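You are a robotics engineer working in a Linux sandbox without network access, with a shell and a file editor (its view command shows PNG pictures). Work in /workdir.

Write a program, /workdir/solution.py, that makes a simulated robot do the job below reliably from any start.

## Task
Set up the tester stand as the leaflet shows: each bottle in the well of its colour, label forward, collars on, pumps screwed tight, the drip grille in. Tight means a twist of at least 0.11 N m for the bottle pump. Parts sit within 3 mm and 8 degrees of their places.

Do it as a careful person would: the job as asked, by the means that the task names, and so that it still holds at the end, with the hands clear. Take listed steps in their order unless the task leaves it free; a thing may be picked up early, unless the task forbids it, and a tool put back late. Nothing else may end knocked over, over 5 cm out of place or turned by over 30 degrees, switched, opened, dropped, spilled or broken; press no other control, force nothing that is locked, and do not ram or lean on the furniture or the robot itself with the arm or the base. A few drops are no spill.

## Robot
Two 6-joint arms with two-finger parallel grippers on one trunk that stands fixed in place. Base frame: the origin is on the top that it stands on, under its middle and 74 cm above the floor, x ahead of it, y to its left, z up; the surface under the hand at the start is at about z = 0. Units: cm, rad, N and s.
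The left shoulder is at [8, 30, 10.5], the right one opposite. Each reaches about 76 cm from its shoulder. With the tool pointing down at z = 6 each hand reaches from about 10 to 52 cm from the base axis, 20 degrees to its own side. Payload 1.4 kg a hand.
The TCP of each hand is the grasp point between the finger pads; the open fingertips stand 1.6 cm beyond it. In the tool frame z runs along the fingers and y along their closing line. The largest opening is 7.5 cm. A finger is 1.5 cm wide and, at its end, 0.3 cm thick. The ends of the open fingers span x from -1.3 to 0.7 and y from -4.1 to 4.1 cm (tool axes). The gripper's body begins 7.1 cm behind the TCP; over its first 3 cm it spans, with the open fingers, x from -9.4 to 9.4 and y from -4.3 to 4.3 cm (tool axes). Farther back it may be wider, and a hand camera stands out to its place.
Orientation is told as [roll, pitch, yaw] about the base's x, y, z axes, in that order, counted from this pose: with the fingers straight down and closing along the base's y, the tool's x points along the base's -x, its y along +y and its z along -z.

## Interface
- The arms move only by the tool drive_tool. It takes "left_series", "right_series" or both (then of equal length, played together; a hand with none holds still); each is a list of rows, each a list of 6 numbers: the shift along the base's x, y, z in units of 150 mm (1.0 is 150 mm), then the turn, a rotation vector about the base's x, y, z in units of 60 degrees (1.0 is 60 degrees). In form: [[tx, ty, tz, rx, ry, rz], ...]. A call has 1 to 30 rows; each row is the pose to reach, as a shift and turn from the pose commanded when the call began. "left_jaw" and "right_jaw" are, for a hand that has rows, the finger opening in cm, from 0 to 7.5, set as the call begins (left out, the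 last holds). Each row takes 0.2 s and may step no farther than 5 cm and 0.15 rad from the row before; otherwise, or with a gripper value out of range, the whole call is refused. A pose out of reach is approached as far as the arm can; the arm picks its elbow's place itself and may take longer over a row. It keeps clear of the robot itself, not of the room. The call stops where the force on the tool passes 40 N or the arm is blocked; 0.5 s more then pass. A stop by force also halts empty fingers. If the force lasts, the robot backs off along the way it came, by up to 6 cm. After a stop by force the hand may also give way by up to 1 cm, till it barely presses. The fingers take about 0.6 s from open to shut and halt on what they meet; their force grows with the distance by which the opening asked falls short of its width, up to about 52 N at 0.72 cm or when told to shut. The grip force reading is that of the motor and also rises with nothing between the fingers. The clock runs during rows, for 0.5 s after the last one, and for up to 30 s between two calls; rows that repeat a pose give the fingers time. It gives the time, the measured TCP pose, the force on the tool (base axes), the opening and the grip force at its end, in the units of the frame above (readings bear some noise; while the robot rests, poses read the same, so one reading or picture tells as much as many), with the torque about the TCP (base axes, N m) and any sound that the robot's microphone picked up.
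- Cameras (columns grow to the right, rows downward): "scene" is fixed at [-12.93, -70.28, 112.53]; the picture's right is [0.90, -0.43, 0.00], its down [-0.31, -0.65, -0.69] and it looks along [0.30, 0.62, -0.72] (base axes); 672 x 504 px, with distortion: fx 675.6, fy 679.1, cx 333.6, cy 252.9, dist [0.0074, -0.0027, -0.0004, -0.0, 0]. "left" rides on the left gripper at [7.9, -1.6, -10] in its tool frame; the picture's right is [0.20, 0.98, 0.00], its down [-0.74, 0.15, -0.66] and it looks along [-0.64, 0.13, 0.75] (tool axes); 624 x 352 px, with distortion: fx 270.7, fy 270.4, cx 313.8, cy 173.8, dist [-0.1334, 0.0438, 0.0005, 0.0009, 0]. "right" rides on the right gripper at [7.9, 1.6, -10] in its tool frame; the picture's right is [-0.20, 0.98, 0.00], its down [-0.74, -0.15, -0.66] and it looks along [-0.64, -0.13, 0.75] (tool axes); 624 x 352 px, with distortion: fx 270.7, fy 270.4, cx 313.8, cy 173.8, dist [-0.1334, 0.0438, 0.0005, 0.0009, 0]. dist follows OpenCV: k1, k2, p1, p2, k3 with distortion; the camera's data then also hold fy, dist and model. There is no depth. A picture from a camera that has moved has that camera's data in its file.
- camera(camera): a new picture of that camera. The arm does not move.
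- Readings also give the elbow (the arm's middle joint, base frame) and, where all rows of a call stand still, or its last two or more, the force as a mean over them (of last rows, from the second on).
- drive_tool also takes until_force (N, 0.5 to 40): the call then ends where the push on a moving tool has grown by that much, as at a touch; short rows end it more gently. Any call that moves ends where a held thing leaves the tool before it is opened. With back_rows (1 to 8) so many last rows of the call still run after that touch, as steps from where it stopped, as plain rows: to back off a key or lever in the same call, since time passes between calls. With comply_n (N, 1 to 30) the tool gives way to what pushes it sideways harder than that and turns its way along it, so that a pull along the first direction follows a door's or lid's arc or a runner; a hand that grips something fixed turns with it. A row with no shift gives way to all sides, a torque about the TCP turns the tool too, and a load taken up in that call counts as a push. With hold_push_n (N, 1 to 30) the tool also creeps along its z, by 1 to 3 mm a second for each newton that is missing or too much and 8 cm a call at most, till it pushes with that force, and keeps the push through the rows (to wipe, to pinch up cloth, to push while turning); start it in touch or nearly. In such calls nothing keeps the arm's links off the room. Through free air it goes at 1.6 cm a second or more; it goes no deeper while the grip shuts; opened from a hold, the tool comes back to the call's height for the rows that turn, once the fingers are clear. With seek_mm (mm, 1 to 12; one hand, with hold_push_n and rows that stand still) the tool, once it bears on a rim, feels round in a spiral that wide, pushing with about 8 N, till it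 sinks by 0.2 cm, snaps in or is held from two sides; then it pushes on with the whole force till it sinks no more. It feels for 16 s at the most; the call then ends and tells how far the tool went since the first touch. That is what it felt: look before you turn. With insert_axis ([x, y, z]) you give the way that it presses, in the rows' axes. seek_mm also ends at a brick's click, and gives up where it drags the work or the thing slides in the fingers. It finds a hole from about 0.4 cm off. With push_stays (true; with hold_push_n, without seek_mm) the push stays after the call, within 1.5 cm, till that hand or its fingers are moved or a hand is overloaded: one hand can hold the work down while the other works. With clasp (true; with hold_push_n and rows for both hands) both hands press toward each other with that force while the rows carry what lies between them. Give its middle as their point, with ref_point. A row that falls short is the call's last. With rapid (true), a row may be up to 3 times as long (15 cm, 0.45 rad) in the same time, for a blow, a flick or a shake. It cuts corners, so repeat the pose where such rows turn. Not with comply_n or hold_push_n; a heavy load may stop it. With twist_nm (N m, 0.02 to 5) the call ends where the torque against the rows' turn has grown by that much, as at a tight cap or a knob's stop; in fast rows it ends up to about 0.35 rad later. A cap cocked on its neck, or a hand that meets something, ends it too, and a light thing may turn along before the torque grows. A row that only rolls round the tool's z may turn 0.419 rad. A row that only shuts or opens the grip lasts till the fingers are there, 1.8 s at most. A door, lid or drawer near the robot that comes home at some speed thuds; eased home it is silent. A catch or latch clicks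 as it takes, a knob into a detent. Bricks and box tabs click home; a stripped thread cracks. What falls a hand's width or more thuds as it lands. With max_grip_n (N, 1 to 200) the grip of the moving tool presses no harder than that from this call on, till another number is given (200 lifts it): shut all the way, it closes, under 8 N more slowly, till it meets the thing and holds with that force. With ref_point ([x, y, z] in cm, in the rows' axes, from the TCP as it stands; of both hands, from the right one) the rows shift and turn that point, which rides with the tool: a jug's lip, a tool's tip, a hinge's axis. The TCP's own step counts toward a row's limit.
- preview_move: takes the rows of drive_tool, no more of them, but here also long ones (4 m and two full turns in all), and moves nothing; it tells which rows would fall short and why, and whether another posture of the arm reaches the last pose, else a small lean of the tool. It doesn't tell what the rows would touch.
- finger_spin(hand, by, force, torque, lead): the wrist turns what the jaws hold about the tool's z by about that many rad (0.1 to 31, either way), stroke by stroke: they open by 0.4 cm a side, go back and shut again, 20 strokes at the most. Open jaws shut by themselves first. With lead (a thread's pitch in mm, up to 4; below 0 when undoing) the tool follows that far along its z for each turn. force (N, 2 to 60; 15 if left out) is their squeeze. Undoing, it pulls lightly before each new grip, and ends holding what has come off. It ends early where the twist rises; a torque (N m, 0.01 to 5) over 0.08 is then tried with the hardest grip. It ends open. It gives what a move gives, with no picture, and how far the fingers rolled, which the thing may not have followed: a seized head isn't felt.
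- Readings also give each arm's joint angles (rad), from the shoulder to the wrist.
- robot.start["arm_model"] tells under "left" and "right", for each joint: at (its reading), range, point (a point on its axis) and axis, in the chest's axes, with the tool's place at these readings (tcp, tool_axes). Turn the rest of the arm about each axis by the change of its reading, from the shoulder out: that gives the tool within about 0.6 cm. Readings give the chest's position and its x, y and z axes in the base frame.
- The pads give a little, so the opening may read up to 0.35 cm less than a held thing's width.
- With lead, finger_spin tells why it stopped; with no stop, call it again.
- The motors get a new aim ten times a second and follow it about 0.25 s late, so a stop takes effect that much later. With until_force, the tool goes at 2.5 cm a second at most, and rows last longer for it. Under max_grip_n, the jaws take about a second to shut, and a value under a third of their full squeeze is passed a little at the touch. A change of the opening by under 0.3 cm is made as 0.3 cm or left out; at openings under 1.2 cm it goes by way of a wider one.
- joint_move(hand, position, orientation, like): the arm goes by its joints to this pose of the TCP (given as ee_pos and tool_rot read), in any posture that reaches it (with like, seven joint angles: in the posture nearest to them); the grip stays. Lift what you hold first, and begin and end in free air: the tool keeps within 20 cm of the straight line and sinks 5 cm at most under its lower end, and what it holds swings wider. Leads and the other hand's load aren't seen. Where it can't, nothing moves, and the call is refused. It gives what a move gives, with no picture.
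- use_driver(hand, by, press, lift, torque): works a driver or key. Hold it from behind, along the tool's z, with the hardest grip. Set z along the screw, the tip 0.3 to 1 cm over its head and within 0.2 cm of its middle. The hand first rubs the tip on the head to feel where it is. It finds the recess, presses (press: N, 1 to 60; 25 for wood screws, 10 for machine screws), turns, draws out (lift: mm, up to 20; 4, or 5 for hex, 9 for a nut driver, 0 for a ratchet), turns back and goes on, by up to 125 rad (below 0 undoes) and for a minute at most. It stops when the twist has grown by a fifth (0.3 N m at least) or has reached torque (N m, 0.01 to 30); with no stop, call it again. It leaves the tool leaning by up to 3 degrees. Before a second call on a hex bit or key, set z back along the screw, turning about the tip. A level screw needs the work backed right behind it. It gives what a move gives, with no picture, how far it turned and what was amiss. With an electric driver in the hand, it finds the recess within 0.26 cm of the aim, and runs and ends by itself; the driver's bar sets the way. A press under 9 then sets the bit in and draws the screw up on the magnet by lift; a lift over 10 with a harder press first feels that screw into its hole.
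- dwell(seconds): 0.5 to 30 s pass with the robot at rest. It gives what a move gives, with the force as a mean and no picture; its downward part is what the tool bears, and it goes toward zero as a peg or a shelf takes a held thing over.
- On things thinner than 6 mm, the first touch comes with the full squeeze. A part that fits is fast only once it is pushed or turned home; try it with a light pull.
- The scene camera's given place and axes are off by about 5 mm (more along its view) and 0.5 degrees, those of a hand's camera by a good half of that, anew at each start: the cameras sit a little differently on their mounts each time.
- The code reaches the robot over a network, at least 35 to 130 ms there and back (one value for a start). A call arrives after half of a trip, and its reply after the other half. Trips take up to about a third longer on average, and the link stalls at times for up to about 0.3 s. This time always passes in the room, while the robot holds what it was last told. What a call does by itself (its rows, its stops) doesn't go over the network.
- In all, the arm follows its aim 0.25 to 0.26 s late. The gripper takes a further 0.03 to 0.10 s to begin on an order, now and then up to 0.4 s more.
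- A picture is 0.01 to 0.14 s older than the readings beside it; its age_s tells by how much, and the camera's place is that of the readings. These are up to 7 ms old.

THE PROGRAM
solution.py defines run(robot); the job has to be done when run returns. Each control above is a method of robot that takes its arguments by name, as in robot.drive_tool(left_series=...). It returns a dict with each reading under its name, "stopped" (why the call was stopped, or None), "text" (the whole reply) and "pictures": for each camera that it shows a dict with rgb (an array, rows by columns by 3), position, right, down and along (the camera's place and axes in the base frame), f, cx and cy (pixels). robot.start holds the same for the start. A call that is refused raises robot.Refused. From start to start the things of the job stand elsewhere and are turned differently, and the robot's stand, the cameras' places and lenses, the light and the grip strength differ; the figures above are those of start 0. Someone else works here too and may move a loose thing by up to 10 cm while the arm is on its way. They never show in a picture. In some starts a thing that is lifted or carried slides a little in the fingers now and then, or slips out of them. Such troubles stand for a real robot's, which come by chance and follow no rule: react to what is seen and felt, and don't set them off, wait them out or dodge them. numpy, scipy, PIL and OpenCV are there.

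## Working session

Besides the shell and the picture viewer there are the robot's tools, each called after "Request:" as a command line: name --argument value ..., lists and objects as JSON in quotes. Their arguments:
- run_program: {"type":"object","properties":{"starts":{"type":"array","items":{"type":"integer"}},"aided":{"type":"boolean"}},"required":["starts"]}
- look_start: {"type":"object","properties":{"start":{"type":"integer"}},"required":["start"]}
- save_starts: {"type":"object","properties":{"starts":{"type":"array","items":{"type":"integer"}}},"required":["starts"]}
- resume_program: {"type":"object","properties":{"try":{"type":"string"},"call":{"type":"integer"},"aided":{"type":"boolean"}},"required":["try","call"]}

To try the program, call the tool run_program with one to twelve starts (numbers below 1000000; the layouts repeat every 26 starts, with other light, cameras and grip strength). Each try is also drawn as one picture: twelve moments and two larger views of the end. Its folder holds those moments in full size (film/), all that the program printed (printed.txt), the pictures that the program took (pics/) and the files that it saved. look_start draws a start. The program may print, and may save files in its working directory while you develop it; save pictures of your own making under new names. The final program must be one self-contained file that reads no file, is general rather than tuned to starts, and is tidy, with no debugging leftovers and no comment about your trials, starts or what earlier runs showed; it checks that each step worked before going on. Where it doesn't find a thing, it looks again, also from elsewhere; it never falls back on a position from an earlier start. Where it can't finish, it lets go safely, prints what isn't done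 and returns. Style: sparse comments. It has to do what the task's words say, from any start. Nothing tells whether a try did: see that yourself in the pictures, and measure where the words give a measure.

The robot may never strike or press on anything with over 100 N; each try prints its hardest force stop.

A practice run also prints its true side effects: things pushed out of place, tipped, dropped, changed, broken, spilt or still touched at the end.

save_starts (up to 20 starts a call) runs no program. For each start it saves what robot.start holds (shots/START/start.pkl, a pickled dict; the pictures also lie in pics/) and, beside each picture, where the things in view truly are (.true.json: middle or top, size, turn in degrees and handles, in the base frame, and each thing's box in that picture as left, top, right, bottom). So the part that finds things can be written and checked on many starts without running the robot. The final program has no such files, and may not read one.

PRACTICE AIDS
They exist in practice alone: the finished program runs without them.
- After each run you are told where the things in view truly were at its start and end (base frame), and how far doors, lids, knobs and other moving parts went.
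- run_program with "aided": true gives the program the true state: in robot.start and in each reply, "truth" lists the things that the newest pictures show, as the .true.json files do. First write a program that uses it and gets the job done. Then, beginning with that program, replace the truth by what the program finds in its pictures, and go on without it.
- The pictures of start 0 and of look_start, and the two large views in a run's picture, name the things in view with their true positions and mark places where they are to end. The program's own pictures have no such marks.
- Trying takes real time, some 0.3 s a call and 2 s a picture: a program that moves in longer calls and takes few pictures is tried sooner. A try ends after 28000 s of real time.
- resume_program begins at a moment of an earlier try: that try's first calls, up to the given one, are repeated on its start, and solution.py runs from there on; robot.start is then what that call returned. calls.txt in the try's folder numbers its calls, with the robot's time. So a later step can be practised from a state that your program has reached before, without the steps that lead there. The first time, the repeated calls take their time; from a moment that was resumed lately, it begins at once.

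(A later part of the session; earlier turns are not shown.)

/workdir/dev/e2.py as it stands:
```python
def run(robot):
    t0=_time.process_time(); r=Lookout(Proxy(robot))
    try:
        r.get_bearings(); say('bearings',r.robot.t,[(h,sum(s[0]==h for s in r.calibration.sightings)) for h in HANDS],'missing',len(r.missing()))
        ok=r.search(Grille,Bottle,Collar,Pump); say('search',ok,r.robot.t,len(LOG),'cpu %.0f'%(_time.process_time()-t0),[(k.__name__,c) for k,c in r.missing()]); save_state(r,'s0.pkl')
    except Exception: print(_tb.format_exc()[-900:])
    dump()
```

```bash
cd /workdir/dev && ls -la && wc -l p*.py dv.py e1.py e2.py && cat p0.py p1.py
```

```text
total 401028
drwxr-xr-x 2 agent agent      4096 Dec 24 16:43 .
drwxr-xr-x 7 agent agent      4096 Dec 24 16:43 ..
-rw-r--r-- 1 agent agent       828 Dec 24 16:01 a1.py
-rw-r--r-- 1 agent agent      2145 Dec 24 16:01 a2.py
-rw-r--r-- 1 agent agent      1503 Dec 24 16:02 a3.py
-rw-r--r-- 1 agent agent      2103 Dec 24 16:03 a4.py
-rw-r--r-- 1 agent agent      2263 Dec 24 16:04 a4b.py
-rw-r--r-- 1 agent agent       679 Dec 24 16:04 a5.py
-rw-r--r-- 1 agent agent       776 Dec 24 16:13 a6.py
-rw-r--r-- 1 agent agent      3349 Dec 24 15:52 ba0.py
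-rw-r--r-- 1 agent agent      1745 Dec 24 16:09 c1.py
-rw-r--r-- 1 agent agent   2659968 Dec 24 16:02 cal.pkl
-rw-r--r-- 1 agent agent 407687196 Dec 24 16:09 cal2.pkl
-rw-r--r-- 1 agent agent      1439 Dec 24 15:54 col.py
-rw-r--r-- 1 agent agent      1425 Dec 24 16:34 d1.py
-rw-r--r-- 1 agent agent      3367 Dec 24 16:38 d2.py
-rw-r--r-- 1 agent agent      2680 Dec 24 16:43 dv.py
-rw-r--r-- 1 agent agent      6954 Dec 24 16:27 e1.py
-rw-r--r-- 1 agent agent       473 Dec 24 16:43 e2.py
-rw-r--r-- 1 agent agent      1029 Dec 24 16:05 f1.py
-rw-r--r-- 1 agent agent      3057 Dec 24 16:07 f2.py
-rw-r--r-- 1 agent agent     16892 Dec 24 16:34 fix.pkl
-rw-r--r-- 1 agent agent      1401 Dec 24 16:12 g1.py
-rw-r--r-- 1 agent agent       819 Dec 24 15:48 kin0.py
-rw-r--r-- 1 agent agent      2763 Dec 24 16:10 lib.py
-rw-r--r-- 1 agent agent       998 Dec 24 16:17 m1.py
-rw-r--r-- 1 agent agent      1817 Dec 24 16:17 m2.py
-rw-r--r-- 1 agent agent      1201 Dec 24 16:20 m3.py
-rw-r--r-- 1 agent agent      1407 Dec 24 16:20 m4.py
-rw-r--r-- 1 agent agent       644 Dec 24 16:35 m5.py
-rwxr-xr-x 1 agent agent       216 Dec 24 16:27 mk.sh
-rw-r--r-- 1 agent agent       715 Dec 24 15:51 mont.py
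-rw-r--r-- 1 agent agent      5971 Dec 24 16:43 p0.py
-rw-r--r-- 1 agent agent     15106 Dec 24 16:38 p1.py
-rw-r--r-- 1 agent agent     12553 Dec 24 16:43 p2.py
-rw-r--r-- 1 agent agent      6280 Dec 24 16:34 p3.py
-rw-r--r-- 1 agent agent     10462 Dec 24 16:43 p4.py
-rw-r--r-- 1 agent agent      9351 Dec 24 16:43 p5.py
-rw-r--r-- 1 agent agent      6942 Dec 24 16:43 p6.py
-rw-r--r-- 1 agent agent     16631 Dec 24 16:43 p7.py
-rw-r--r-- 1 agent agent      2199 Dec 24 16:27 p8.py
-rw-r--r-- 1 agent agent       984 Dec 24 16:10 s1.py
-rw-r--r-- 1 agent agent      2697 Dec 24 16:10 s2.py
-rw-r--r-- 1 agent agent       624 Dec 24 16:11 s3.py
-rw-r--r-- 1 agent agent      4334 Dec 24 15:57 stands.pkl
-rw-r--r-- 1 agent agent       894 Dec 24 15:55 t1.py
-rw-r--r-- 1 agent agent      2192 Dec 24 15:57 t2.py
-rw-r--r-- 1 agent agent      2140 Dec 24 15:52 u.py
-rw-r--r-- 1 agent agent      1465 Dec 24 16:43 v.py
-rw-r--r-- 1 agent agent      1221 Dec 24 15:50 x0.py
-rw-r--r-- 1 agent agent      1632 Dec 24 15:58 x1.py
  190 p0.py
  299 p1.py
  283 p2.py
  118 p3.py
  221 p4.py
  156 p5.py
  127 p6.py
  277 p7.py
   47 p8.py
   38 dv.py
  101 e1.py
    7 e2.py
 1864 total
"""Sets up the tester stand: grille, bottles, collars and pumps, in the leaflet's order.

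Lengths are in cm, angles in rad; a pose is a 4 x 4 matrix in the base frame.
"""
import itertools
import math
from collections import namedtuple
from functools import cached_property

import cv2
import numpy as np
from scipy import ndimage
from scipy.sparse.csgraph import dijkstra
from scipy.spatial.distance import cdist
from scipy.spatial.transform import Rotation

PI = math.pi
DEG = PI / 180
EX, EY, EZ = np.eye(3)
HANDS = ("left", "right")


# ---------------------------------------------------------------- geometry

def norm(v):
    return np.linalg.norm(v, axis=-1)


def unit(v):
    v = np.asarray(v, float)
    return v / np.maximum(norm(v), 1e-9)[..., None]


def wrap(angle):
    return (angle + PI) % (2 * PI) - PI


def rot(vector):
    return Rotation.from_rotvec(vector).as_matrix()


def rotvec(matrix):
    return Rotation.from_matrix(matrix[..., :3, :3]).as_rotvec()


def pose(position=(0, 0, 0), axes=np.eye(3)):
    position, axes = np.asarray(position, float), np.asarray(axes, float)
    out = np.zeros(np.broadcast_shapes(position.shape[:-1], axes.shape[:-2]) + (4, 4))
    out[..., :3, :3], out[..., :3, 3], out[..., 3, 3] = axes, position, 1
    return out


def flat(x, y, yaw=0.0, z=0.0):
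    return pose((x, y, z), rot(EZ * yaw))


def inv(t):
    back = np.swapaxes(t[..., :3, :3], -1, -2)
    return pose(-(back @ t[..., :3, 3:])[..., 0], back)


def carry(t, points):
    return np.asarray(points, float) @ np.swapaxes(t[..., :3, :3], -1, -2) + t[..., None, :3, 3]


def point(t, p):
    return t[..., :3, :3] @ np.asarray(p, float) + t[..., :3, 3]


def yaw_of(t):
    return math.atan2(t[1, 0], t[0, 0])


def angle_between(a, b):
    return np.arccos(np.clip(np.sum(unit(a) * unit(b), -1), -1, 1))


def axes_from(z, x):
    z = unit(z)
    y = unit(np.cross(z, x))
    return np.stack([np.cross(y, z), y, z + 0 * y], -1)


def shifted(t, shift):
    return pose(t[..., :3, 3] + shift, t[..., :3, :3])


def turned(t, vector, about):
    r = rot(vector)
    return pose(about - r @ np.asarray(about, float), r) @ t


def nudged(t, step):
    """The pose moved by step: a shift and a turn in its own axes."""
    return t @ pose(step[:3], rot(step[3:]))


def step_between(a, b):
    d = inv(a) @ b
    return np.concatenate([d[..., :3, 3], rotvec(d)], -1)


def blend(a, b, shares):
    shares = np.asarray(shares, float)[:, None]
    turn = rotvec(b[:3, :3] @ a[:3, :3].T)
    return pose(a[:3, 3] + shares * (b[:3, 3] - a[:3, 3]), rot(shares * turn) @ a[:3, :3])


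def grid(*axes):
    return np.stack(np.meshgrid(*axes, indexing="ij"), -1).reshape(-1, len(axes)).astype(float)


def circle(radius, z, count=24):
    a = np.arange(count) * 2 * PI / count
    return np.stack([radius * np.cos(a), radius * np.sin(a), z + 0 * a], -1)


# ---------------------------------------------------------------- kinematics

TOOL_DOWN = np.diag([-1.0, 1.0, -1.0])
FLANGE_TO_TOOL = pose((16.63, 0, -4.4), [[0, 0, 1], [0, 1, 0], [-1, 0, 0]])
UPPER_ARM, FOREARM, WRIST = 26.4, (24.5, 6.0), 7.4
BASES = {"left": np.array([6.0, 30.0, 10.5]), "right": np.array([6.0, -30.0, 10.5])}
LOWER = np.array([-2.58, -1.536, 0.035, -1.536, -1.536, -2.059])
UPPER = np.array([2.58, 2.059, 3.054, 1.536, 1.536, 2.059])


def joints_read(hand, angles):
    """Readings as (swing, shoulder, elbow, pitch, side, roll), the same senses for both arms."""
    side = 1 if hand == "right" else -1
    a = angles
    return np.array([side * a[0], a[1], a[3], a[4], side * (PI / 2 - a[5]), side * a[6]])


def hinge(axis, angle, position=(0, 0, 0)):
    i, j = (axis + 1) % 3, (axis + 2) % 3
    out = np.zeros(np.shape(angle) + (4, 4))
    out[..., i, i] = out[..., j, j] = np.cos(angle)
    out[..., j, i], out[..., i, j] = np.sin(angle), -np.sin(angle)
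    out[..., axis, axis] = out[..., 3, 3] = 1
    out[..., :3, 3] = position
    return out


def links(hand, q):
    """The poses of the six links and of the tool."""
    q = np.moveaxis(np.asarray(q, float), -1, 0)
    out = [hinge(2, q[0], BASES[hand])]
    for step in (hinge(1, q[1], (2, 0, 0)), hinge(1, q[2] - PI / 2, (0, 0, UPPER_ARM)),
                 hinge(1, q[3], (FOREARM[0], 0, FOREARM[1])), hinge(2, q[4], (WRIST, 0, 0)),
                 hinge(0, q[5]), FLANGE_TO_TOOL):
        out.append(out[-1] @ step)
    return out


def forward(hand, q):
    return links(hand, q)[-1]


def inverse(hand, tool, zeros=0.0):
    """Joint angles for tool poses, and how far they stay inside their ranges (below 0: out of reach)."""
    flange = tool @ inv(FLANGE_TO_TOOL)
    w = flange[..., :3, 3] - BASES[hand]
    swing = np.arctan2(w[..., 1], w[..., 0])
    r = (hinge(2, -swing) @ flange)[..., :3, :3]
    side = np.arcsin(np.clip(r[..., 1, 0], -1, 1))
    pitch = np.arctan2(-r[..., 2, 0], r[..., 0, 0])
    roll = np.arctan2(-r[..., 1, 2], r[..., 1, 1])
    out = np.hypot(w[..., 0], w[..., 1]) - 2 - WRIST * np.cos(pitch)
    up = w[..., 2] + WRIST * np.sin(pitch)
    fore, crook = math.hypot(*FOREARM), math.atan2(FOREARM[1], FOREARM[0])
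    cosine = (out ** 2 + up ** 2 - UPPER_ARM ** 2 - fore ** 2) / (2 * UPPER_ARM * fore)
    bend = np.arccos(np.clip(cosine, -1, 1))
    shoulder = np.arctan2(out, up) - np.arctan2(fore * np.sin(bend), UPPER_ARM + fore * np.cos(bend))
    elbow = bend + crook
    q = np.stack([swing, shoulder, elbow, pitch - shoulder - elbow + PI / 2, side, roll], -1)
    return q, np.minimum(slack(q - zeros), 0.5 * (bend - 0.35))


def slack(q):
    return np.minimum(q - LOWER, UPPER - q).min(-1)


def jacobian(hand, q):
    """The tool's step in its own axes for a small turn of each joint."""
    frames = links(hand, q)
    tool = frames[-1]
    axes = np.array([f[:3, i] for f, i in zip(frames, (2, 1, 1, 1, 2, 0))])
    levers = tool[:3, 3] - np.array([f[:3, 3] for f in frames[:6]])
    return np.vstack([(np.cross(axes, levers) @ tool[:3, :3]).T, (axes @ tool[:3, :3]).T])


# ---------------------------------------------------------------- pictures

# hue and its spread in degrees, least saturation, least brightness
PAINTS = {"purple": (44, 17, 0.13, 0.05), "pink": (10, 16, 0.13, 0.4), "orange": (-61, 12, 0.42, 0.3),
          "yellow": (-82, 9, 0.36, 0.35), "green": (-128, 18, 0.26, 0.2), "blue": (150, 18, 0.22, 0.2)}
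COLOURS = ("blue", "orange", "green", "pink")


def ramp(x, width):
    return np.clip(0.5 + x / width, 0, 1)


def sample(image, uv, outside=0.0):
    uv = np.asarray(uv, np.float32)
    flat_uv = uv.reshape(-1, 2)
    count = len(flat_uv)
    padded = np.zeros((count // 1024 + 1, 1024, 2), np.float32)
    padded.reshape(-1, 2)[:count] = flat_uv
    out = cv2.remap(image, padded, None, cv2.INTER_LINEAR, borderValue=(outside,) * 3)
    return out.reshape((-1,) + image.shape[2:])[:count].reshape(uv.shape[:-1] + image.shape[2:])


class Picture:
    """A camera picture, balanced so that the table is a grey of brightness 1."""

    def __init__(self, data, camera="scene", cast=None):
        self.raw, self.camera = np.asarray(data["rgb"]), camera
        u, _, v = np.linalg.svd(np.array([data["right"], data["down"], data["along"]], float).T)
        self.given = pose(data["position"], u @ v)
        self.pose, self.q, self.width, self.tool = self.given, np.zeros(6), 0.0, None
        self.focal = np.array([data["f"], data.get("fy", data["f"])], float)
        self.centre = np.array([data["cx"], data["cy"]], float) - 0.5
        self.dist = np.array(data.get("dist", np.zeros(5)), float)
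        self.hidden = np.zeros(self.raw.shape[:2], np.float32)
        self.cast, self.masks = cast, {}

    def lens(self, local):
        depth = np.maximum(local[..., 2], 0.5)
        x, y = np.clip(local[..., 0] / depth, -3, 3), np.clip(local[..., 1] / depth, -3, 3)
        k1, k2, p1, p2, k3 = self.dist
        r = x * x + y * y
        g = 1 + r * (k1 + r * (k2 + r * k3))
        uv = np.stack([x * g + 2 * p1 * x * y + p2 * (r + 2 * x * x),
                       y * g + p1 * (r + 2 * y * y) + 2 * p2 * x * y], -1) * self.focal + self.centre
        return np.where(local[..., 2:] > 0.5, uv, -1e3)

    def project(self, points):
        return self.lens((np.asarray(points, float) - self.pose[:3, 3]) @ self.pose[:3, :3])

    def rays(self, uv):
        (fx, fy), (cx, cy) = self.focal, self.centre
        xy = cv2.undistortPoints(np.asarray(uv, float).reshape(-1, 1, 2),
                                 np.array([[fx, 0, cx], [0, fy, cy], [0, 0, 1]]), self.dist)[:, 0]
        return unit(np.c_[xy, np.ones(len(xy))] @ self.pose[:3, :3].T)

    def on_level(self, uv, z):
        rays = self.rays(uv)
        return self.pose[:3, 3] + rays * ((z - self.pose[2, 3]) / np.minimum(rays[:, 2], -1e-3))[:, None]

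    def scale(self, points):
        """Pixels to a centimetre there."""
        way = points - self.pose[:3, 3]
        return self.focal[0] / norm(way) / np.maximum(unit(way) @ self.pose[:3, 2], 0.6) ** 0.8

    def shows(self, uv):
        return sample(self.hidden, uv, 1.0) < 0.01

    def hide(self, points, margin, mask=None):
        local, mask = carry(inv(self.pose), points), self.hidden if mask is None else mask
        local = local[local[:, 2] > np.maximum(0.6, 0.45 * norm(local[:, :2]))]
        if len(local) >= 3:
            hull = cv2.convexHull(self.lens(local).round().astype(np.int32))
            cv2.fillConvexPoly(mask, hull, 1.0)
            cv2.polylines(mask, [hull], True, 1.0, 2 * margin + 1)

    def hide_balls(self, balls, margin):
        for ball in balls:
            across = axes_from(ball[:3] - self.pose[:3, 3], EX + 0.3 * EY)
            if angle_between(across[:, 2], self.pose[:3, 2]) < 1.2:
                self.hide(ball[:3] + circle(1.08 * ball[3], 0, 8) @ across.T, margin)

    @cached_property
    def white(self):
        soft = cv2.blur(self.raw, (5, 5)).astype(np.float32)
        uv = self.project(grid(np.arange(8, 56, 1.0), np.arange(-50, 50, 1.0), [0]))
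        for pixels in (sample(soft, uv[self.shows(uv)]), soft[::4, ::4].reshape(-1, 3)):
            cast = np.array([1.02, 1.0, 0.94]) if self.cast is None else self.cast
            level = pixels / cast + 1
            grey = pixels[(level.max(1) < 1.17 * level.min(1)) & (pixels[:, 1] > 75)]
            if len(grey) > 100:
                return np.median(grey, 0) if self.cast is None else np.median(grey[:, 1]) * cast
        return 135 * cast

    @cached_property
    def rgb(self):
        return cv2.GaussianBlur((self.raw / self.white).astype(np.float32), (0, 0), 0.6)

    @cached_property
    def light(self):
        return self.rgb.mean(2)

    @cached_property
    def chroma(self):
        log = np.log(cv2.GaussianBlur(self.rgb, (0, 0), 0.5) + 0.046)
        a, b = log[..., 0] - log[..., 1], log[..., 2] - log[..., 1]
        return np.arctan2(b, a) / DEG, np.hypot(a, b)

    def mask(self, paint):
        """How surely each pixel has this paint, from 0 to 1."""
        if paint not in self.masks:
            self.masks[paint] = self.classify(paint).astype(np.float32)
        return self.masks[paint]

    def classify(self, paint):
        hue, saturation = self.chroma
        if paint.split()[-1] in PAINTS:
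            middle, spread, least, dimmest = PAINTS[paint.split()[-1]]
            off = np.abs((hue - middle + 180) % 360 - 180)
            if paint.startswith("pale"):
                return 0.5 * self.mask(paint.split()[-1]) + (0.5 * ramp(spread + 5 - off, 12) * ramp(self.light - 0.15, 0.1)
                                                             * ramp(saturation - 0.45 * least, 0.4 * least))
            return (ramp(spread - off, 8) * ramp(saturation - least, 0.6 * least)
                    * ramp(self.rgb.max(2) - dimmest, 0.5 * dimmest))
        if paint == "tag":
            return np.max([self.mask(c) for c in COLOURS], 0) * ramp(self.light - 0.5, 0.2)
        if paint == "black":
            return ramp(0.5 - self.light, 0.3) * ramp(0.22 - saturation, 0.14)
        if paint == "dark":
            return ramp(0.6 - self.light, 0.7)
        if paint in ("shade", "shine"):
            return np.log(self.light + 0.05) * (1.5 if paint == "shine" else -1.1)
        if paint == "white":
            size = 9 if self.camera == "scene" else 21
            floor = cv2.morphologyEx(self.light, cv2.MORPH_OPEN, np.ones((size, size)))
            return ramp(self.light - floor - 0.13, 0.2) * ramp(self.light - 0.9, 0.3) * ramp(0.16 - saturation, 0.1)
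        raise KeyError(paint)


# ---------------------------------------------------------------- fitting shapes to pictures

class Covers:
    """Solids that hide what lies behind them."""

    def __init__(self, solids):
        self.back = inv(np.array([s.frame for s in solids]).reshape(-1, 4, 4))
        self.half = np.array([s.half - 0.1 * s.radius * (EX + EY) + 0.15 for s in solids]).reshape(-1, 1, 3)

    def block(self, eye, points):
        start = carry(self.back, [eye])
        way = carry(self.back, points - 0.45 * unit(points - eye)) - start + 1e-9
        a, b = (-self.half - start) / way, (self.half - start) / way
        enter, leave = np.minimum(a, b).max(2), np.maximum(a, b).min(2)
        return ((enter < leave) & (enter < 1) & (leave > 0)).any(0)


class Edges:
    """Points on a shape's edges as one camera sees them, with the paint on their inner side."""

    def __init__(self, picture, view):
        self.picture, self.view = picture, view
        self.eye = inv(view)[:3, 3]
        self.parts = []

    def pixels(self, points):
        return self.picture.lens(np.asarray(points, float) @ self.view[:3, :3].T + self.view[:3, 3])

    def hull(self, cloud):
        cloud = np.asarray(cloud, float)
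        local = carry(self.view, cloud)
        xy = local[:, :2] / np.maximum(local[:, 2:], 0.5)
        return cloud[cv2.convexHull((300 * xy).astype(np.float32), returnPoints=False)[:, 0]]

    def within(self, corners, uv, margin=0.0):
        ends = self.pixels(corners)
        along = unit(np.roll(ends, -1, 0) - ends)
        offset = uv[:, None] - ends
        depth = along[:, 0] * offset[..., 1] - along[:, 1] * offset[..., 0]
        return (depth >= -margin).all(1)

    def outline(self, cloud, paint, spacing=0.4, behind=(), inside=(), hole=False, keep=None, weight=1.0):
        """The outline of a convex piece, where the pieces in behind don't cover it."""
        corners = self.hull(cloud)
        sides = np.roll(corners, -1, 0) - corners
        ends = np.cumsum(norm(sides))
        at = np.arange(0.5 * spacing, ends[-1], spacing)
        k = np.searchsorted(ends, at)
        along = unit(sides[k])
        points = corners[k] + sides[k] - along * (ends[k] - at)[:, None]
        uv = self.pixels(points)
        tangent = unit(self.pixels(points + 0.05 * along) - uv)
        normals = np.c_[tangent[:, 1], -tangent[:, 0]] * (-1 if hole else 1)
        good = np.ones(len(points), bool) if keep is None else keep(points)
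        for other in behind:
            good &= ~self.within(self.hull(other), uv, 1.0)
        for other in inside:
            good &= self.within(self.hull(other), uv)
        self.parts.append((paint, points[good], normals[good], weight))

    def line(self, start, end, inner, paint, spacing=0.4, weight=1.0):
        """A straight edge; inner is any point on its painted side."""
        start, end = np.asarray(start, float), np.asarray(end, float)
        count = max(1, round(norm(end - start) / spacing))
        points = start + (end - start) * ((np.arange(count) + 0.5) / count)[:, None]
        uv = self.pixels(points)
        tangent = unit(self.pixels(points + 0.05 * unit(end - start)) - uv)
        normals = np.c_[tangent[:, 1], -tangent[:, 0]]
        side = np.sign(np.sum(normals * (uv - self.pixels(points + 0.05 * unit(inner - points))), 1))
        self.parts.append((paint, points, normals * side[:, None], weight))

    def rectangles(self, centres, x, y, paint):
        """Level rectangles with half sizes x and y."""
        marks = np.r_[grid([-x, x], [-0.6 * y, 0, 0.6 * y], [0]), grid([0], [-y, y], [0])]
        outward = np.tile(np.r_[np.repeat([-EX, EX], 3, 0), [-EY, EY]], (len(centres), 1))
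        points = (centres[:, None] + marks).reshape(-1, 3)
        uv = self.pixels(points)
        tangent = unit(self.pixels(points + 0.05 * np.cross(outward, EZ)) - uv)
        normals = np.c_[tangent[:, 1], -tangent[:, 0]]
        normals *= np.sign(np.sum(normals * (self.pixels(points + 0.05 * outward) - uv), 1))[:, None]
        for ends in (False, True):
            pick = (outward[:, 1] != 0) == ends
            self.parts.append((paint, points[pick], normals[pick], 2.0 if ends else 0.5))

    def search(self, reach, covers=None):
        """Looks across each edge for where it is in the picture: points, normals, pixels, weights."""
        t = np.arange(-reach - 2, reach + 2.01, 0.5)
        found, self.expected, self.total = [], 0.0, 0.0
        for paint, points, normals, weight in self.parts:
            self.total += weight * len(points)
            uv = self.pixels(points)
            good = self.picture.shows(uv + 2 * normals) & self.picture.shows(uv - 2 * normals)
            if covers and good.any():
                good &= ~covers.block(self.picture.pose[:3, 3], carry(self.picture.pose @ self.view, points))
            if not good.any():
                continue
            points, normals, uv = points[good], normals[good], uv[good]
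            self.expected += weight * len(points)
            line = uv[:, None] + normals[:, None] * t[:, None]
            rgb, member = sample(self.picture.rgb, line), sample(self.picture.mask(paint), line)
            clear = self.picture.shows(line)
            slope = norm(rgb[:, 2:] - rgb[:, :-2])
            change = np.clip(member[:, :-8] - member[:, 8:], 0, 1) * (clear[:, :-8] & clear[:, 8:])
            peak = (slope[:, 3:-3] >= slope[:, 2:-4]) & (slope[:, 3:-3] >= slope[:, 4:-2])
            score = peak * change * np.sqrt(slope[:, 3:-3]) * np.exp(-0.5 * (t[4:-4] / reach) ** 2)
            k, row = score.argmax(1), np.arange(len(uv))
            before, top, after = slope[row, k + 2], slope[row, k + 3], slope[row, k + 4]
            fine = 0.25 * (after - before) / np.maximum(2 * top - before - after, 1e-6)
            sure = np.clip(2.5 * change[row, k] - 0.25, 0, 1) * np.clip(top / 0.05, 0, 1) * peak[row, k]
            found.append((points, normals, uv + normals * (t[k + 4] + np.clip(fine, -0.5, 0.5))[:, None],
                          sure * weight))
        return [np.concatenate(column) for column in zip(*found)]


def displaced(t, d):
    """The pose shifted, and turned about its own origin, in the base's axes."""
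    return pose(t[:3, 3] + d[:3], rot(d[3:]) @ t[:3, :3])


def displacement(a, b):
    turn = rotvec(b[..., :3, :3] @ np.swapaxes(a[..., :3, :3], -1, -2))
    return np.concatenate([b[..., :3, 3] - a[..., :3, 3], turn], -1)


class Fit:
    """A shape's pose, drawn to its edges in the pictures and held back by a prior."""

    def __init__(self, draw, start, pictures, spread, reaches, prior=None, covers=None):
        spread = np.asarray(spread, float)
        stiffness = np.linalg.inv(np.diag(spread ** 2) if spread.ndim == 1 else spread)
        prior = start if prior is None else prior
        self.pose = start
        for reach in reaches:
            matches, self.expected, total = [], 0.0, 0.0
            for picture in pictures:
                edges = Edges(picture, inv(picture.pose) @ self.pose)
                draw(edges)
                found = edges.search(reach, covers)
                self.expected, total = self.expected + edges.expected, total + edges.total
                if found:
                    matches.append((picture, *found))
            for _ in range(3):
                self.information, pull, self.support = np.zeros((6, 6)), np.zeros(6), 0.0
                for picture, points, normals, targets, weights in matches:
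                    lever = points @ self.pose[:3, :3].T
                    uv = picture.project(lever + self.pose[:3, 3] + 0.01 * np.eye(4)[:, None, 1:])
                    miss = np.sum((uv[0] - targets) * normals, 1)
                    slope = np.sum((uv[1:] - uv[0]) * normals, 2).T / 0.01
                    rows = np.c_[slope, np.cross(lever, slope)]
                    scale = max(0.8, reach / 3)
                    trust = weights / (1 + (miss / scale) ** 2) / scale ** 2
                    self.information += rows.T @ (rows * trust[:, None])
                    pull += rows.T @ (trust * miss)
                    self.support += np.sum(weights * np.exp(-0.5 * (miss / 0.9) ** 2))
                off = displacement(prior, self.pose)
                self.pose = displaced(self.pose, -np.linalg.solve(self.information + stiffness, pull + stiffness @ off))
        self.quality, self.share = self.support / max(self.expected, 1.0), self.expected / max(total, 1.0)
        self.covariance = np.linalg.inv(self.information + stiffness)
        self.strain = math.sqrt(off @ stiffness @ off)
```

```bash
cd /workdir/dev && cat p2.py p3.py
```

```text
# ---------------------------------------------------------------- the things

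Solid = namedtuple("Solid", "frame half radius")


def block(x, y, low, high, radius=0.0, at=np.eye(4)):
    """An upright box with half sizes x and y, its upright edges rounded."""
    return Solid(at @ pose((0, 0, (low + high) / 2)), np.array([x, y, (high - low) / 2]), radius)


def drum(radius, low, high, at=np.eye(4)):
    return block(radius, radius, low, high, radius, at)


def rim(x, y, radius, z, count=24):
    a = (np.arange(count) + 0.5) * 2 * PI / count
    way = np.c_[np.cos(a), np.sin(a)]
    return np.c_[np.sign(way) * (x - radius, y - radius) + radius * way, z + 0 * a]


def corners(solid):
    (x, y, z), count = solid.half, 12 if solid.radius else 4
    return carry(solid.frame, np.r_[rim(x, y, solid.radius, -z, count), rim(x, y, solid.radius, z, count)])


Grips = namedtuple("Grips", "tool width opening cost")


def leaning(turns, leans):
    """Tool axes that point down, lean toward the side away from the camera and are turned about the vertical."""
    return rot(np.outer(turns, EZ)) @ TOOL_DOWN @ rot(np.outer(leans, -EY))


def pinching(axes, x, tip):
    """Tool poses with the fingertips' pads over (x, 0) and their lowest corner at the height tip."""
    position = -axes @ (0.05, 0, 1.1) + np.outer(x, EX)
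    position[:, 2] = tip - (axes[:, 2] @ np.transpose([(-0.45, 0, 1.55), (0.6, 0, 1.6), (-1.3, 0, 0.3)])).min(1)
    return pose(position, axes)


def with_openings(tool, width, cost):
    width = width + np.zeros(len(tool))
    return Grips(np.r_[tool, tool], np.r_[width, width], np.r_[width + 2.4, width + 1.1], np.r_[cost, cost + 1.5])


class Thing:
    """ENTRY is how far over its seat a part begins to go in, BACK how far the open hand stands off it."""

    SOLIDS, MARGIN, ENTRY, BACK, SQUEEZE = (), 0.0, 0.0, 4.5, 30
    SPREAD = (2.0, 2.0, 0.2, 0.012, 0.012, 0.4)

    def __init__(self, place, colour=None):
        self.pose, self.colour = place, colour
        self.spread, self.merit, self.views = np.diag(np.square(self.SPREAD)), 0.0, []
        self.sure, self.seated, self.failures, self.label = False, False, 0, 0.0

    def __str__(self):
        return " ".join(filter(None, (self.colour, type(self).__name__.lower())))

    def solids(self, place=None):
        return [s._replace(frame=(self.pose if place is None else place) @ s.frame) for s in self.SOLIDS]

    def variants(self, place):
        """Other poses that look much the same."""
        return []

    def odds(self, place):
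        """How natural it is for the thing to rest like that."""
        return 1.0

    @property
    def centre(self):
        return point(self.pose, self.SOLIDS[0].frame[:3, 3])

    @property
    def tilt(self):
        return angle_between(self.pose[:3, 2], EZ)

    @cached_property
    def skin(self):
        """Points all over the thing, in its own frame."""
        points = []
        for s in self.SOLIDS:
            if s.radius:
                levels = np.linspace(-s.half[2], s.half[2], 2 + int(s.half[2]))
                local = np.concatenate([rim(*s.half[:2], s.radius, z, 8 if s.radius > 0.5 else 2) for z in levels])
            else:
                local = grid(*[np.linspace(-h, h, 2 + int(h / 1.2)) for h in s.half])
            points.append(carry(s.frame, local))
        return np.concatenate(points)


class Stand(Thing):
    """Its x runs along it to the right and its y to the back."""

    LENGTH, DEPTH, TOP = 16.4, 6.25, 3.2
    WELLS = grid((np.arange(4) - 1.5) * 8.2, [2.76], [0.9])
    TROUGH = np.array([0, -3.5, 2.45])
    TAGS = grid(WELLS[:, 0], [-0.375], [TOP + 0.04])
    SOLIDS = block(LENGTH, DEPTH, 0, TOP), block(LENGTH + 2.2, 1.4, 0, 0.5)
    colours = ("tag",) * 4

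    def draw(self, edges):
        def free(points):
            return (points[:, 2] > self.TOP - 0.01) | ((np.abs(points[:, 1]) > 2) & (points[:, 1] > 0.01 - self.DEPTH))

        edges.outline(corners(self.SOLIDS[0]), "purple", 0.7, keep=free)
        for tag, paint in zip(self.TAGS, self.colours):
            edges.outline(tag + grid([-2.3, 2.3], [-0.445, 0.445], [0]), paint)


class Rack(Thing):
    BESIDE_STAND = flat(32.0, -1.45)
    SOLIDS, MARGIN = (block(7.1, 7.1, 0, 7.9), block(9.4, 1.4, 0, 0.5)), 0.2

    def draw(self, edges):
        edges.outline(corners(self.SOLIDS[0]), "shade", 0.9)
        for hole in grid([-4.23, 4.23], [-4.23, 4.23], [0]):
            edges.outline(circle(0.68, 7.9, 12) + hole, "shade", 0.4, weight=1.5)


class Leaflet(Thing):
    FACE = pose((0, -9.65, 0), rot(-28 * DEG * EX))
    SOLIDS, MARGIN = (block(21, 2.5, 0, 30, at=FACE @ pose((0, 2.5, 0))), block(21, 9.65, 0, 0.3)), 0.7

    def draw(self, edges):
        edges.outline(carry(self.FACE, grid([-21, 21], [0], [0.2, 29.9])), "shine", 1.0)


class Wall(Thing):
    SOLIDS = (block(150, 20, 0, 100, at=pose((0, 20, 0))),)


class Bottle(Thing):
    """It stands on its origin, with the label toward -y."""

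    SHOULDER, MOUTH, ENTRY, BACK = 9.0, 11.4, 2.3, 6.5
    SOLIDS = block(2.3, 1.8, 0, SHOULDER, 0.55), drum(1.1, SHOULDER, MOUTH)
    BODY = np.r_[rim(2.08, 1.58, 0.5, 0), rim(2.28, 1.78, 0.55, 0.25), rim(2.28, 1.78, 0.55, 8.55),
                 rim(1.95, 1.45, 0.55, SHOULDER)]
    NECK = np.r_[circle(1.0, SHOULDER), circle(1.0, 10.15)]
    THREAD = np.r_[circle(1.1, 10.15), circle(1.1, 11.2), circle(0.98, MOUTH)]

    def draw(self, edges):
        paint = "pale " + self.colour
        above = (lambda points: points[:, 2] > 2.8) if self.seated else None
        edges.outline(self.BODY, paint, 0.4, behind=[self.NECK, self.THREAD], keep=above)
        edges.outline(self.THREAD, paint, 0.2, behind=[self.BODY, self.NECK])
        edges.outline(self.NECK, paint, 0.2, behind=[self.BODY, self.THREAD])
        if unit(edges.eye - self.MOUTH * EZ)[2] > 0.3 and norm(edges.eye) < 60:
            edges.outline(circle(0.8, self.MOUTH), "shade", 0.25)

    def variants(self, place):
        return [place @ flat(0, 0, yaw) for yaw in (-0.7, 0.7, PI / 2)]

    def grips(self):
        turn, lean = grid(np.arange(4) * PI / 2, np.arange(-72, 73, 9) * DEG).T
        narrow = np.abs(np.sin(turn)) < 0.5
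        return with_openings(pose((0, 0, 6.8), leaning(turn, lean)), np.where(narrow, 3.6, 4.6),
                             2 * (lean - 0.25) ** 2 + 0.2 * ~narrow)


class Collar(Thing):
    SOLIDS, ENTRY, SQUEEZE = (drum(1.76, 0, 1),), 2.4, 20
    SPREAD = (1.5, 1.5, 0.2, 0.02, 0.02, 0.01)
    OUTSIDE, BORE = np.r_[circle(1.76, 0, 32), circle(1.76, 1, 32)], (circle(1.2, 0, 32), circle(1.2, 1, 32))

    def draw(self, edges):
        edges.outline(self.OUTSIDE, "yellow", 0.25)
        for ring, other in (self.BORE, self.BORE[::-1]):
            edges.outline(ring, "yellow", 0.25, inside=[other], hole=True)

    def grips(self):
        turn, lean = grid(np.arange(24) * PI / 12, np.arange(-30, 41, 10) * DEG).T
        return with_openings(pinching(leaning(turn, lean), 0 * turn, 0.15), 3.5, 2 * (lean - 0.25) ** 2)


class Grille(Thing):
    TOP, SLOTS, ENTRY, SQUEEZE = 1.4, np.arange(-13.0, 14), 0.75, 45
    SPREAD = (0.3, 0.3, 0.15, 0.006, 0.006, 0.03)
    SOLIDS = (block(14, 1.8, 0, TOP),)

    def draw(self, edges):
        edges.rectangles(grid(self.SLOTS, [0], [self.TOP]), 0.21, 1.5, "shade")

    def grips(self):
        turn, lean, x = grid([0, PI], np.arange(-32, 33, 8) * DEG, [-4, -2, 0, 2, 4]).T
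        return with_openings(pinching(leaning(turn, lean), x, 0.65), 3.6, 3 * lean ** 2 + 0.25 * x ** 2)


class Pump(Thing):
    """Its origin is under the cap, with the head toward +z and the spout toward +x."""

    TIP, ENTRY, SPREAD = -7.1, 7.4, (1.2, 1.2, 0.6, 0.14, 0.14, 0.14)
    SOLIDS = (drum(1.52, 0, 1.85), drum(1.35, 1.85, 4.25), block(0.95, 0.36, 3.35, 4.1, at=pose((2, 0, 0))),
              drum(0.42, -1.6, 0), drum(0.22, TIP, -1.6))
    CAP = np.r_[circle(1.52, 0), circle(1.52, 1.85)]
    HEAD = np.r_[circle(1.35, 2.45), circle(1.35, 3.9), circle(1.05, 4.25)]
    SPOUT = grid([1.2, 2.95], [-0.36, 0.36], [3.35, 4.1])
    HOUSING = np.r_[circle(0.42, 0, 12), circle(0.42, -1.2, 12), circle(0.22, -1.8, 12)]
    TUBE = np.r_[circle(0.22, -2, 12), circle(0.22, TIP + 0.4, 12), circle(0.15, TIP, 12)]

    def draw(self, edges):
        edges.outline(self.CAP, "black", 0.25, behind=[self.HEAD, self.HOUSING, self.SPOUT])
        edges.outline(self.HEAD, "black", 0.25, behind=[self.CAP, self.SPOUT])
        edges.outline(self.SPOUT, "black", 0.2, behind=[self.HEAD, self.CAP])
        if not self.seated:
            edges.outline(self.TUBE, "white", 0.3, behind=[self.CAP, self.HEAD, self.HOUSING])
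            edges.outline(self.HOUSING, "white", 0.2, behind=[self.CAP, self.HEAD, self.TUBE])

    def variants(self, place):
        return [place @ flat(0, 0, roll) for roll in np.arange(1, 7) * 2 * PI / 7]

    def odds(self, place):
        return 0.82 + 0.18 * math.exp(-0.5 * ((place[2, 3] - 1.65) / 0.5) ** 2 - 0.5 * ((place[2, 2] + 0.06) / 0.12) ** 2)

    def grips(self):
        level = math.atan2(self.pose[2, 1], self.pose[2, 0])
        rolls = np.arange(-2, 3) * 10 * DEG if self.tilt > 0.5 else np.arange(-4, 5) * 20 * DEG
        side, roll, lean = grid([0, PI], rolls, np.array([-90, -78, -66, -55, 46, 55, 64, 73, 82, 91, 102]) * DEG).T
        axes = leaning(level + side + roll, lean)
        tool = pose(0.95 * EZ - axes @ (0.05, 0, 0.75), axes)
        grips = with_openings(tool, 3.04, 14 * roll ** 2 * (self.tilt > 0.5) + 1.0 * (lean < 0) + 0.5 * (np.abs(lean) - 1.2) ** 2)
        gaps = [distance_to(solid, carry(grips.tool, balls[:, :3])) - balls[:, 3]
                for balls in map(finger_balls, (3.1, 4.2, 5.4)) for solid in self.SOLIDS[2:3]]
        return Grips(*(column[np.min(gaps, (0, 2)) > 0.12] for column in grips))


# ---------------------------------------------------------------- the robot's shape

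FINGER = np.array([(0.46, 0, 1.6), (0.745, 0.19, 1.35), (0.79, 0.656, -1.41), (0.86, 1.92, -4.6),
                   (-0.47, -0.04, 1.25), (-1.56, -0.05, 0.0), (-3.99, 0.06, -3.0)])
# along a finger: z, its far and near edges in x, its thickness, and the number of balls across it
FINGER_CUTS = ((1.45, -0.5, 0.65, 0.3, 3), (0.8, -1.0, 0.75, 0.36, 3), (0.0, -1.6, 0.8, 0.48, 4),
               (-0.9, -2.3, 0.8, 0.62, 4), (-1.9, -3.1, 0.8, 0.9, 4), (-3.1, -4.1, 0.85, 1.35, 4),
               (-4.5, -5.2, 0.9, 1.9, 4), (-6.0, -7.5, 0.9, 2.4, 4))
LINK_BALLS = {1: [(0, 0, z, 4.2) for z in (8, 14, 20)],
              2: [(3, 0, 3, 6.5)] + [(x, 0, 6, 3.6) for x in (10, 15, 20, 24)],
              3: [(0, 0, 0, 4.5), (7.4, 0, 7, 4), (7.4, 0, 3, 3.6)],
              5: [(0, 0, 0, 3.4), (4, 0, 0, 3.4)]}


def draw_fingers(edges, width):
    for side in (-1, 1):
        ends = (FINGER + (0, width / 2, 0)) * (1, side, 1)
        for i, j in ((0, 1), (1, 2), (2, 3), (4, 5), (5, 6)):
            z = (ends[i, 2] + ends[j, 2]) / 2
            inner = (-0.3, side * (width / 2 + 0.15), z - 0.5) if i < 4 else (0.7, side * (width / 2 + 0.2), z)
            edges.line(ends[i], ends[j], np.array(inner), "dark", 0.15 if i in (0, 1, 4) else 0.3)


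def finger_clouds(width):
    tip = [(0.5, 0, 1.65), (0.8, 0.25, 1.45), (-0.4, 0, 1.5), (-0.4, 0.25, 1.45),
           (0.8, 0, -1.4), (0.8, 0.7, -1.4), (-2.7, 0, -1.4), (-2.7, 0.7, -1.4)]
    root = tip[4:] + [(0.9, 0, -7), (0.9, 2.5, -5.6), (0.9, 2.5, -7), (-7.2, 0, -7), (-7.2, 2.5, -7)]
    return [(np.array(piece) + (0, width / 2, 0)) * (1, side, 1) for piece in (tip, root) for side in (-1, 1)]


def finger_balls(width):
    """Balls (x, y, z, radius) that fill the fingers, in the tool's frame."""
    return np.array([(x, side * (width + thick) / 2, z, thick / 2) for side in (-1, 1)
                     for z, far, near, thick, count in FINGER_CUTS
                     for x in np.linspace(far + thick / 2, near - thick / 2, count)])


def gripper_balls(hand, width):
    balls = [(x, y, -8.4, 1.7) for x in (-7.9, -5.4, -3, -0.6) for y in (-2.9, 0, 2.9)]
    aside = -1.7 if hand == "left" else 1.7
    balls += [(x, aside * x / 8.6, -11.8, 1.2) for x in (1, 3.5, 6)] + [(8.6, aside, -10.9, 2.0)]
    return np.r_[finger_balls(width), balls]


def moved_balls(frames, balls):
    balls = np.asarray(balls, float)
    centres = carry(frames, balls[:, :3])
    return np.concatenate([centres, np.broadcast_to(balls[:, 3:], centres.shape[:-1] + (1,))], -1)


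def arm_balls(hand, q, at_tool):
    frames = links(hand, q)
    return np.concatenate([moved_balls(frames[k], balls) for k, balls in (*LINK_BALLS.items(), (6, at_tool))], -2)


# ---------------------------------------------------------------- calibration

class Calibration:
    """The cameras' true mounts, the joints' true zeros and the stand's place, from pictures of stand and fingers."""

    PARTS = {"left": 0, "right": 12, "scene": 24, "stand": 30}
    MOUNT = [0.17, 0.19, 0.45, 0.005, 0.005, 0.005]
    ZEROS = [0.015, 0.015, 0.025, 0.035, 0.035, 0.07]
    SPREAD = np.array((MOUNT + ZEROS) * 2 + [0.5, 0.5, 1.0, 0.009, 0.009, 0.009, 20, 20, 1])
    PLAY = np.array([0.0025, 0.001, 0.0015, 0.002, 0.004, 0.002])
    FLOOR = np.diag(np.array([0.04, 0.04, 0.04, 0.001, 0.001, 0.001]) ** 2)

    def __init__(self, given):
        self.given, self.sightings, self.origin = given, [], np.eye(4)
        self.x, self.covariance = np.zeros(33), np.diag(self.SPREAD ** 2)
        self.anchors = np.zeros(33), np.diag(self.SPREAD ** -2)

    def mount(self, camera, x=None):
        k = self.PARTS[camera]
        return nudged(self.given[camera], (self.x if x is None else x)[k:k + 6])

    def zeros(self, hand, x=None):
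        k = self.PARTS[hand] + 6
        return (self.x if x is None else x)[k:k + 6]

    def stand(self, x=None):
        return self.origin @ flat(*(self.x if x is None else x)[30:])

    def camera(self, camera, q, x=None):
        if camera == "scene":
            return self.mount(camera, x) + np.zeros(np.shape(q)[:-1] + (4, 4))
        return forward(camera, q + self.zeros(camera, x)) @ self.mount(camera, x)

    def apparent(self, camera, q, assumed, x=None):
        """Where the stand seems to be in a picture whose camera is assumed at that pose."""
        return assumed @ inv(self.camera(camera, q, x)) @ self.stand(x)

    def slopes(self, camera, q, assumed):
        here, k = self.apparent(camera, q, assumed), self.PARTS[camera]
        out = np.zeros(here.shape[:-2] + (6, 33))
        for i in [*range(k, k + (6 if camera == "scene" else 12)), 30, 31, 32]:
            out[..., i] = displacement(here, self.apparent(camera, q, assumed, self.x + 1e-4 * np.eye(33)[i])) / 1e-4
        return here, out

    def noise(self, camera, slopes):
        if camera == "scene":
            return 4 * self.FLOOR
        joints = slopes[:, self.PARTS[camera] + 6:][:, :6] * self.PLAY
        return joints @ joints.T + self.FLOOR

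    def see_fingers(self, hand, pictures):
        """Finds the camera's mount from pictures of the open, empty fingers."""
        k, given = self.PARTS[hand], self.given[hand]
        places = [picture.pose for picture in pictures]
        masks = [picture.hidden for picture in pictures]
        for picture in pictures:
            picture.pose, picture.hidden = given, np.zeros_like(picture.hidden)
        slopes = np.array([displacement(np.eye(4), given @ inv(nudged(given, 1e-4 * e))) / 1e-4 for e in np.eye(6)]).T
        spread = slopes @ np.diag(self.SPREAD[k:k + 6] ** 2) @ slopes.T
        fit = Fit(lambda edges: draw_fingers(edges, pictures[0].width), np.eye(4), pictures, spread, (16, 10, 6, 3, 2, 2))
        for picture, place, mask in zip(pictures, places, masks):
            picture.pose, picture.hidden = place, mask
        if fit.quality > 0.35:
            information = slopes.T @ fit.information @ slopes / max(1.0, fit.support / 80)
            self.anchors[0][k:k + 6] = step_between(given, inv(fit.pose) @ given)
            self.anchors[1][k:k + 6, k:k + 6] = information + np.diag(self.SPREAD[k:k + 6] ** -2)
            self.solve()
        return fit.quality > 0.35

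    def see_stand(self, picture, draw, covers=None):
        """Fits the stand in a picture, learns from it and sets the picture's pose to match."""
        camera, q = picture.camera, picture.q
        picture.pose = self.camera(camera, q)
        start, slopes = self.slopes(camera, q, picture.pose)
        noise = self.noise(camera, slopes)
        spread = slopes @ self.covariance @ slopes.T + 4 * noise
        root = np.linalg.cholesky(spread)
        marks = Stand.TAGS
        uv = picture.project(carry(start, marks))
        if not picture.shows(uv).any():
            return False
        doubt = math.sqrt(sum(np.mean(norm(picture.project(carry(displaced(start, d), marks)) - uv)[picture.shows(uv)] ** 2)
                              for d in root.T))
        reaches = [r for r in (26, 16, 10, 6) if r < 3.5 * doubt] + [4, 3, 2, 2]
        best, random = None, np.random.default_rng(0)
        for attempt in range(6 if doubt > 4 else 1):
            guess = displaced(start, root @ random.normal(size=6) * (attempt > 0))
            fit = Fit(draw, guess, [picture], spread, reaches, start, covers)
            best = fit if best is None or fit.support > best.support else best
            if best.quality > 0.7:
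                break
        if best.support < (50 if doubt > 6 else 20) or best.quality < (0.5 if doubt > 6 else 0.35) or best.strain > 5:
            return False
        blur = np.linalg.inv(best.information + 1e-3 * np.linalg.inv(spread))
        measured = displaced(start, (spread + blur) @ np.linalg.solve(spread, displacement(start, best.pose)))
        self.sightings.append((camera, q, picture.pose, measured, np.linalg.inv(blur + noise)))
        self.solve()
        picture.pose = self.stand() @ inv(best.pose) @ picture.pose
        return True

    def solve(self):
        for _ in range(2):
            centre, stiffness = self.anchors
            stiffness, pull = stiffness.copy(), stiffness @ (self.x - centre)
            for camera in ("left", "right", "scene"):
                own = [s[1:] for s in self.sightings if s[0] == camera][-1 if camera == "scene" else -60:]
                if own:
                    q, assumed, measured, weight = map(np.array, zip(*own))
                    here, slopes = self.slopes(camera, q, assumed)
                    miss = displacement(measured, here)
                    if len(own) > 4:
                        weight = weight / (1 + np.einsum("ni,nij,nj->n", miss, weight, miss) / 25)[:, None, None]
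                    stiffness += np.einsum("nia,nij,njb->ab", slopes, weight, slopes, optimize=True)
                    pull += np.einsum("nia,nij,nj->a", slopes, weight, miss)
            self.covariance = np.linalg.inv(stiffness)
            self.x = self.x - self.covariance @ pull
```

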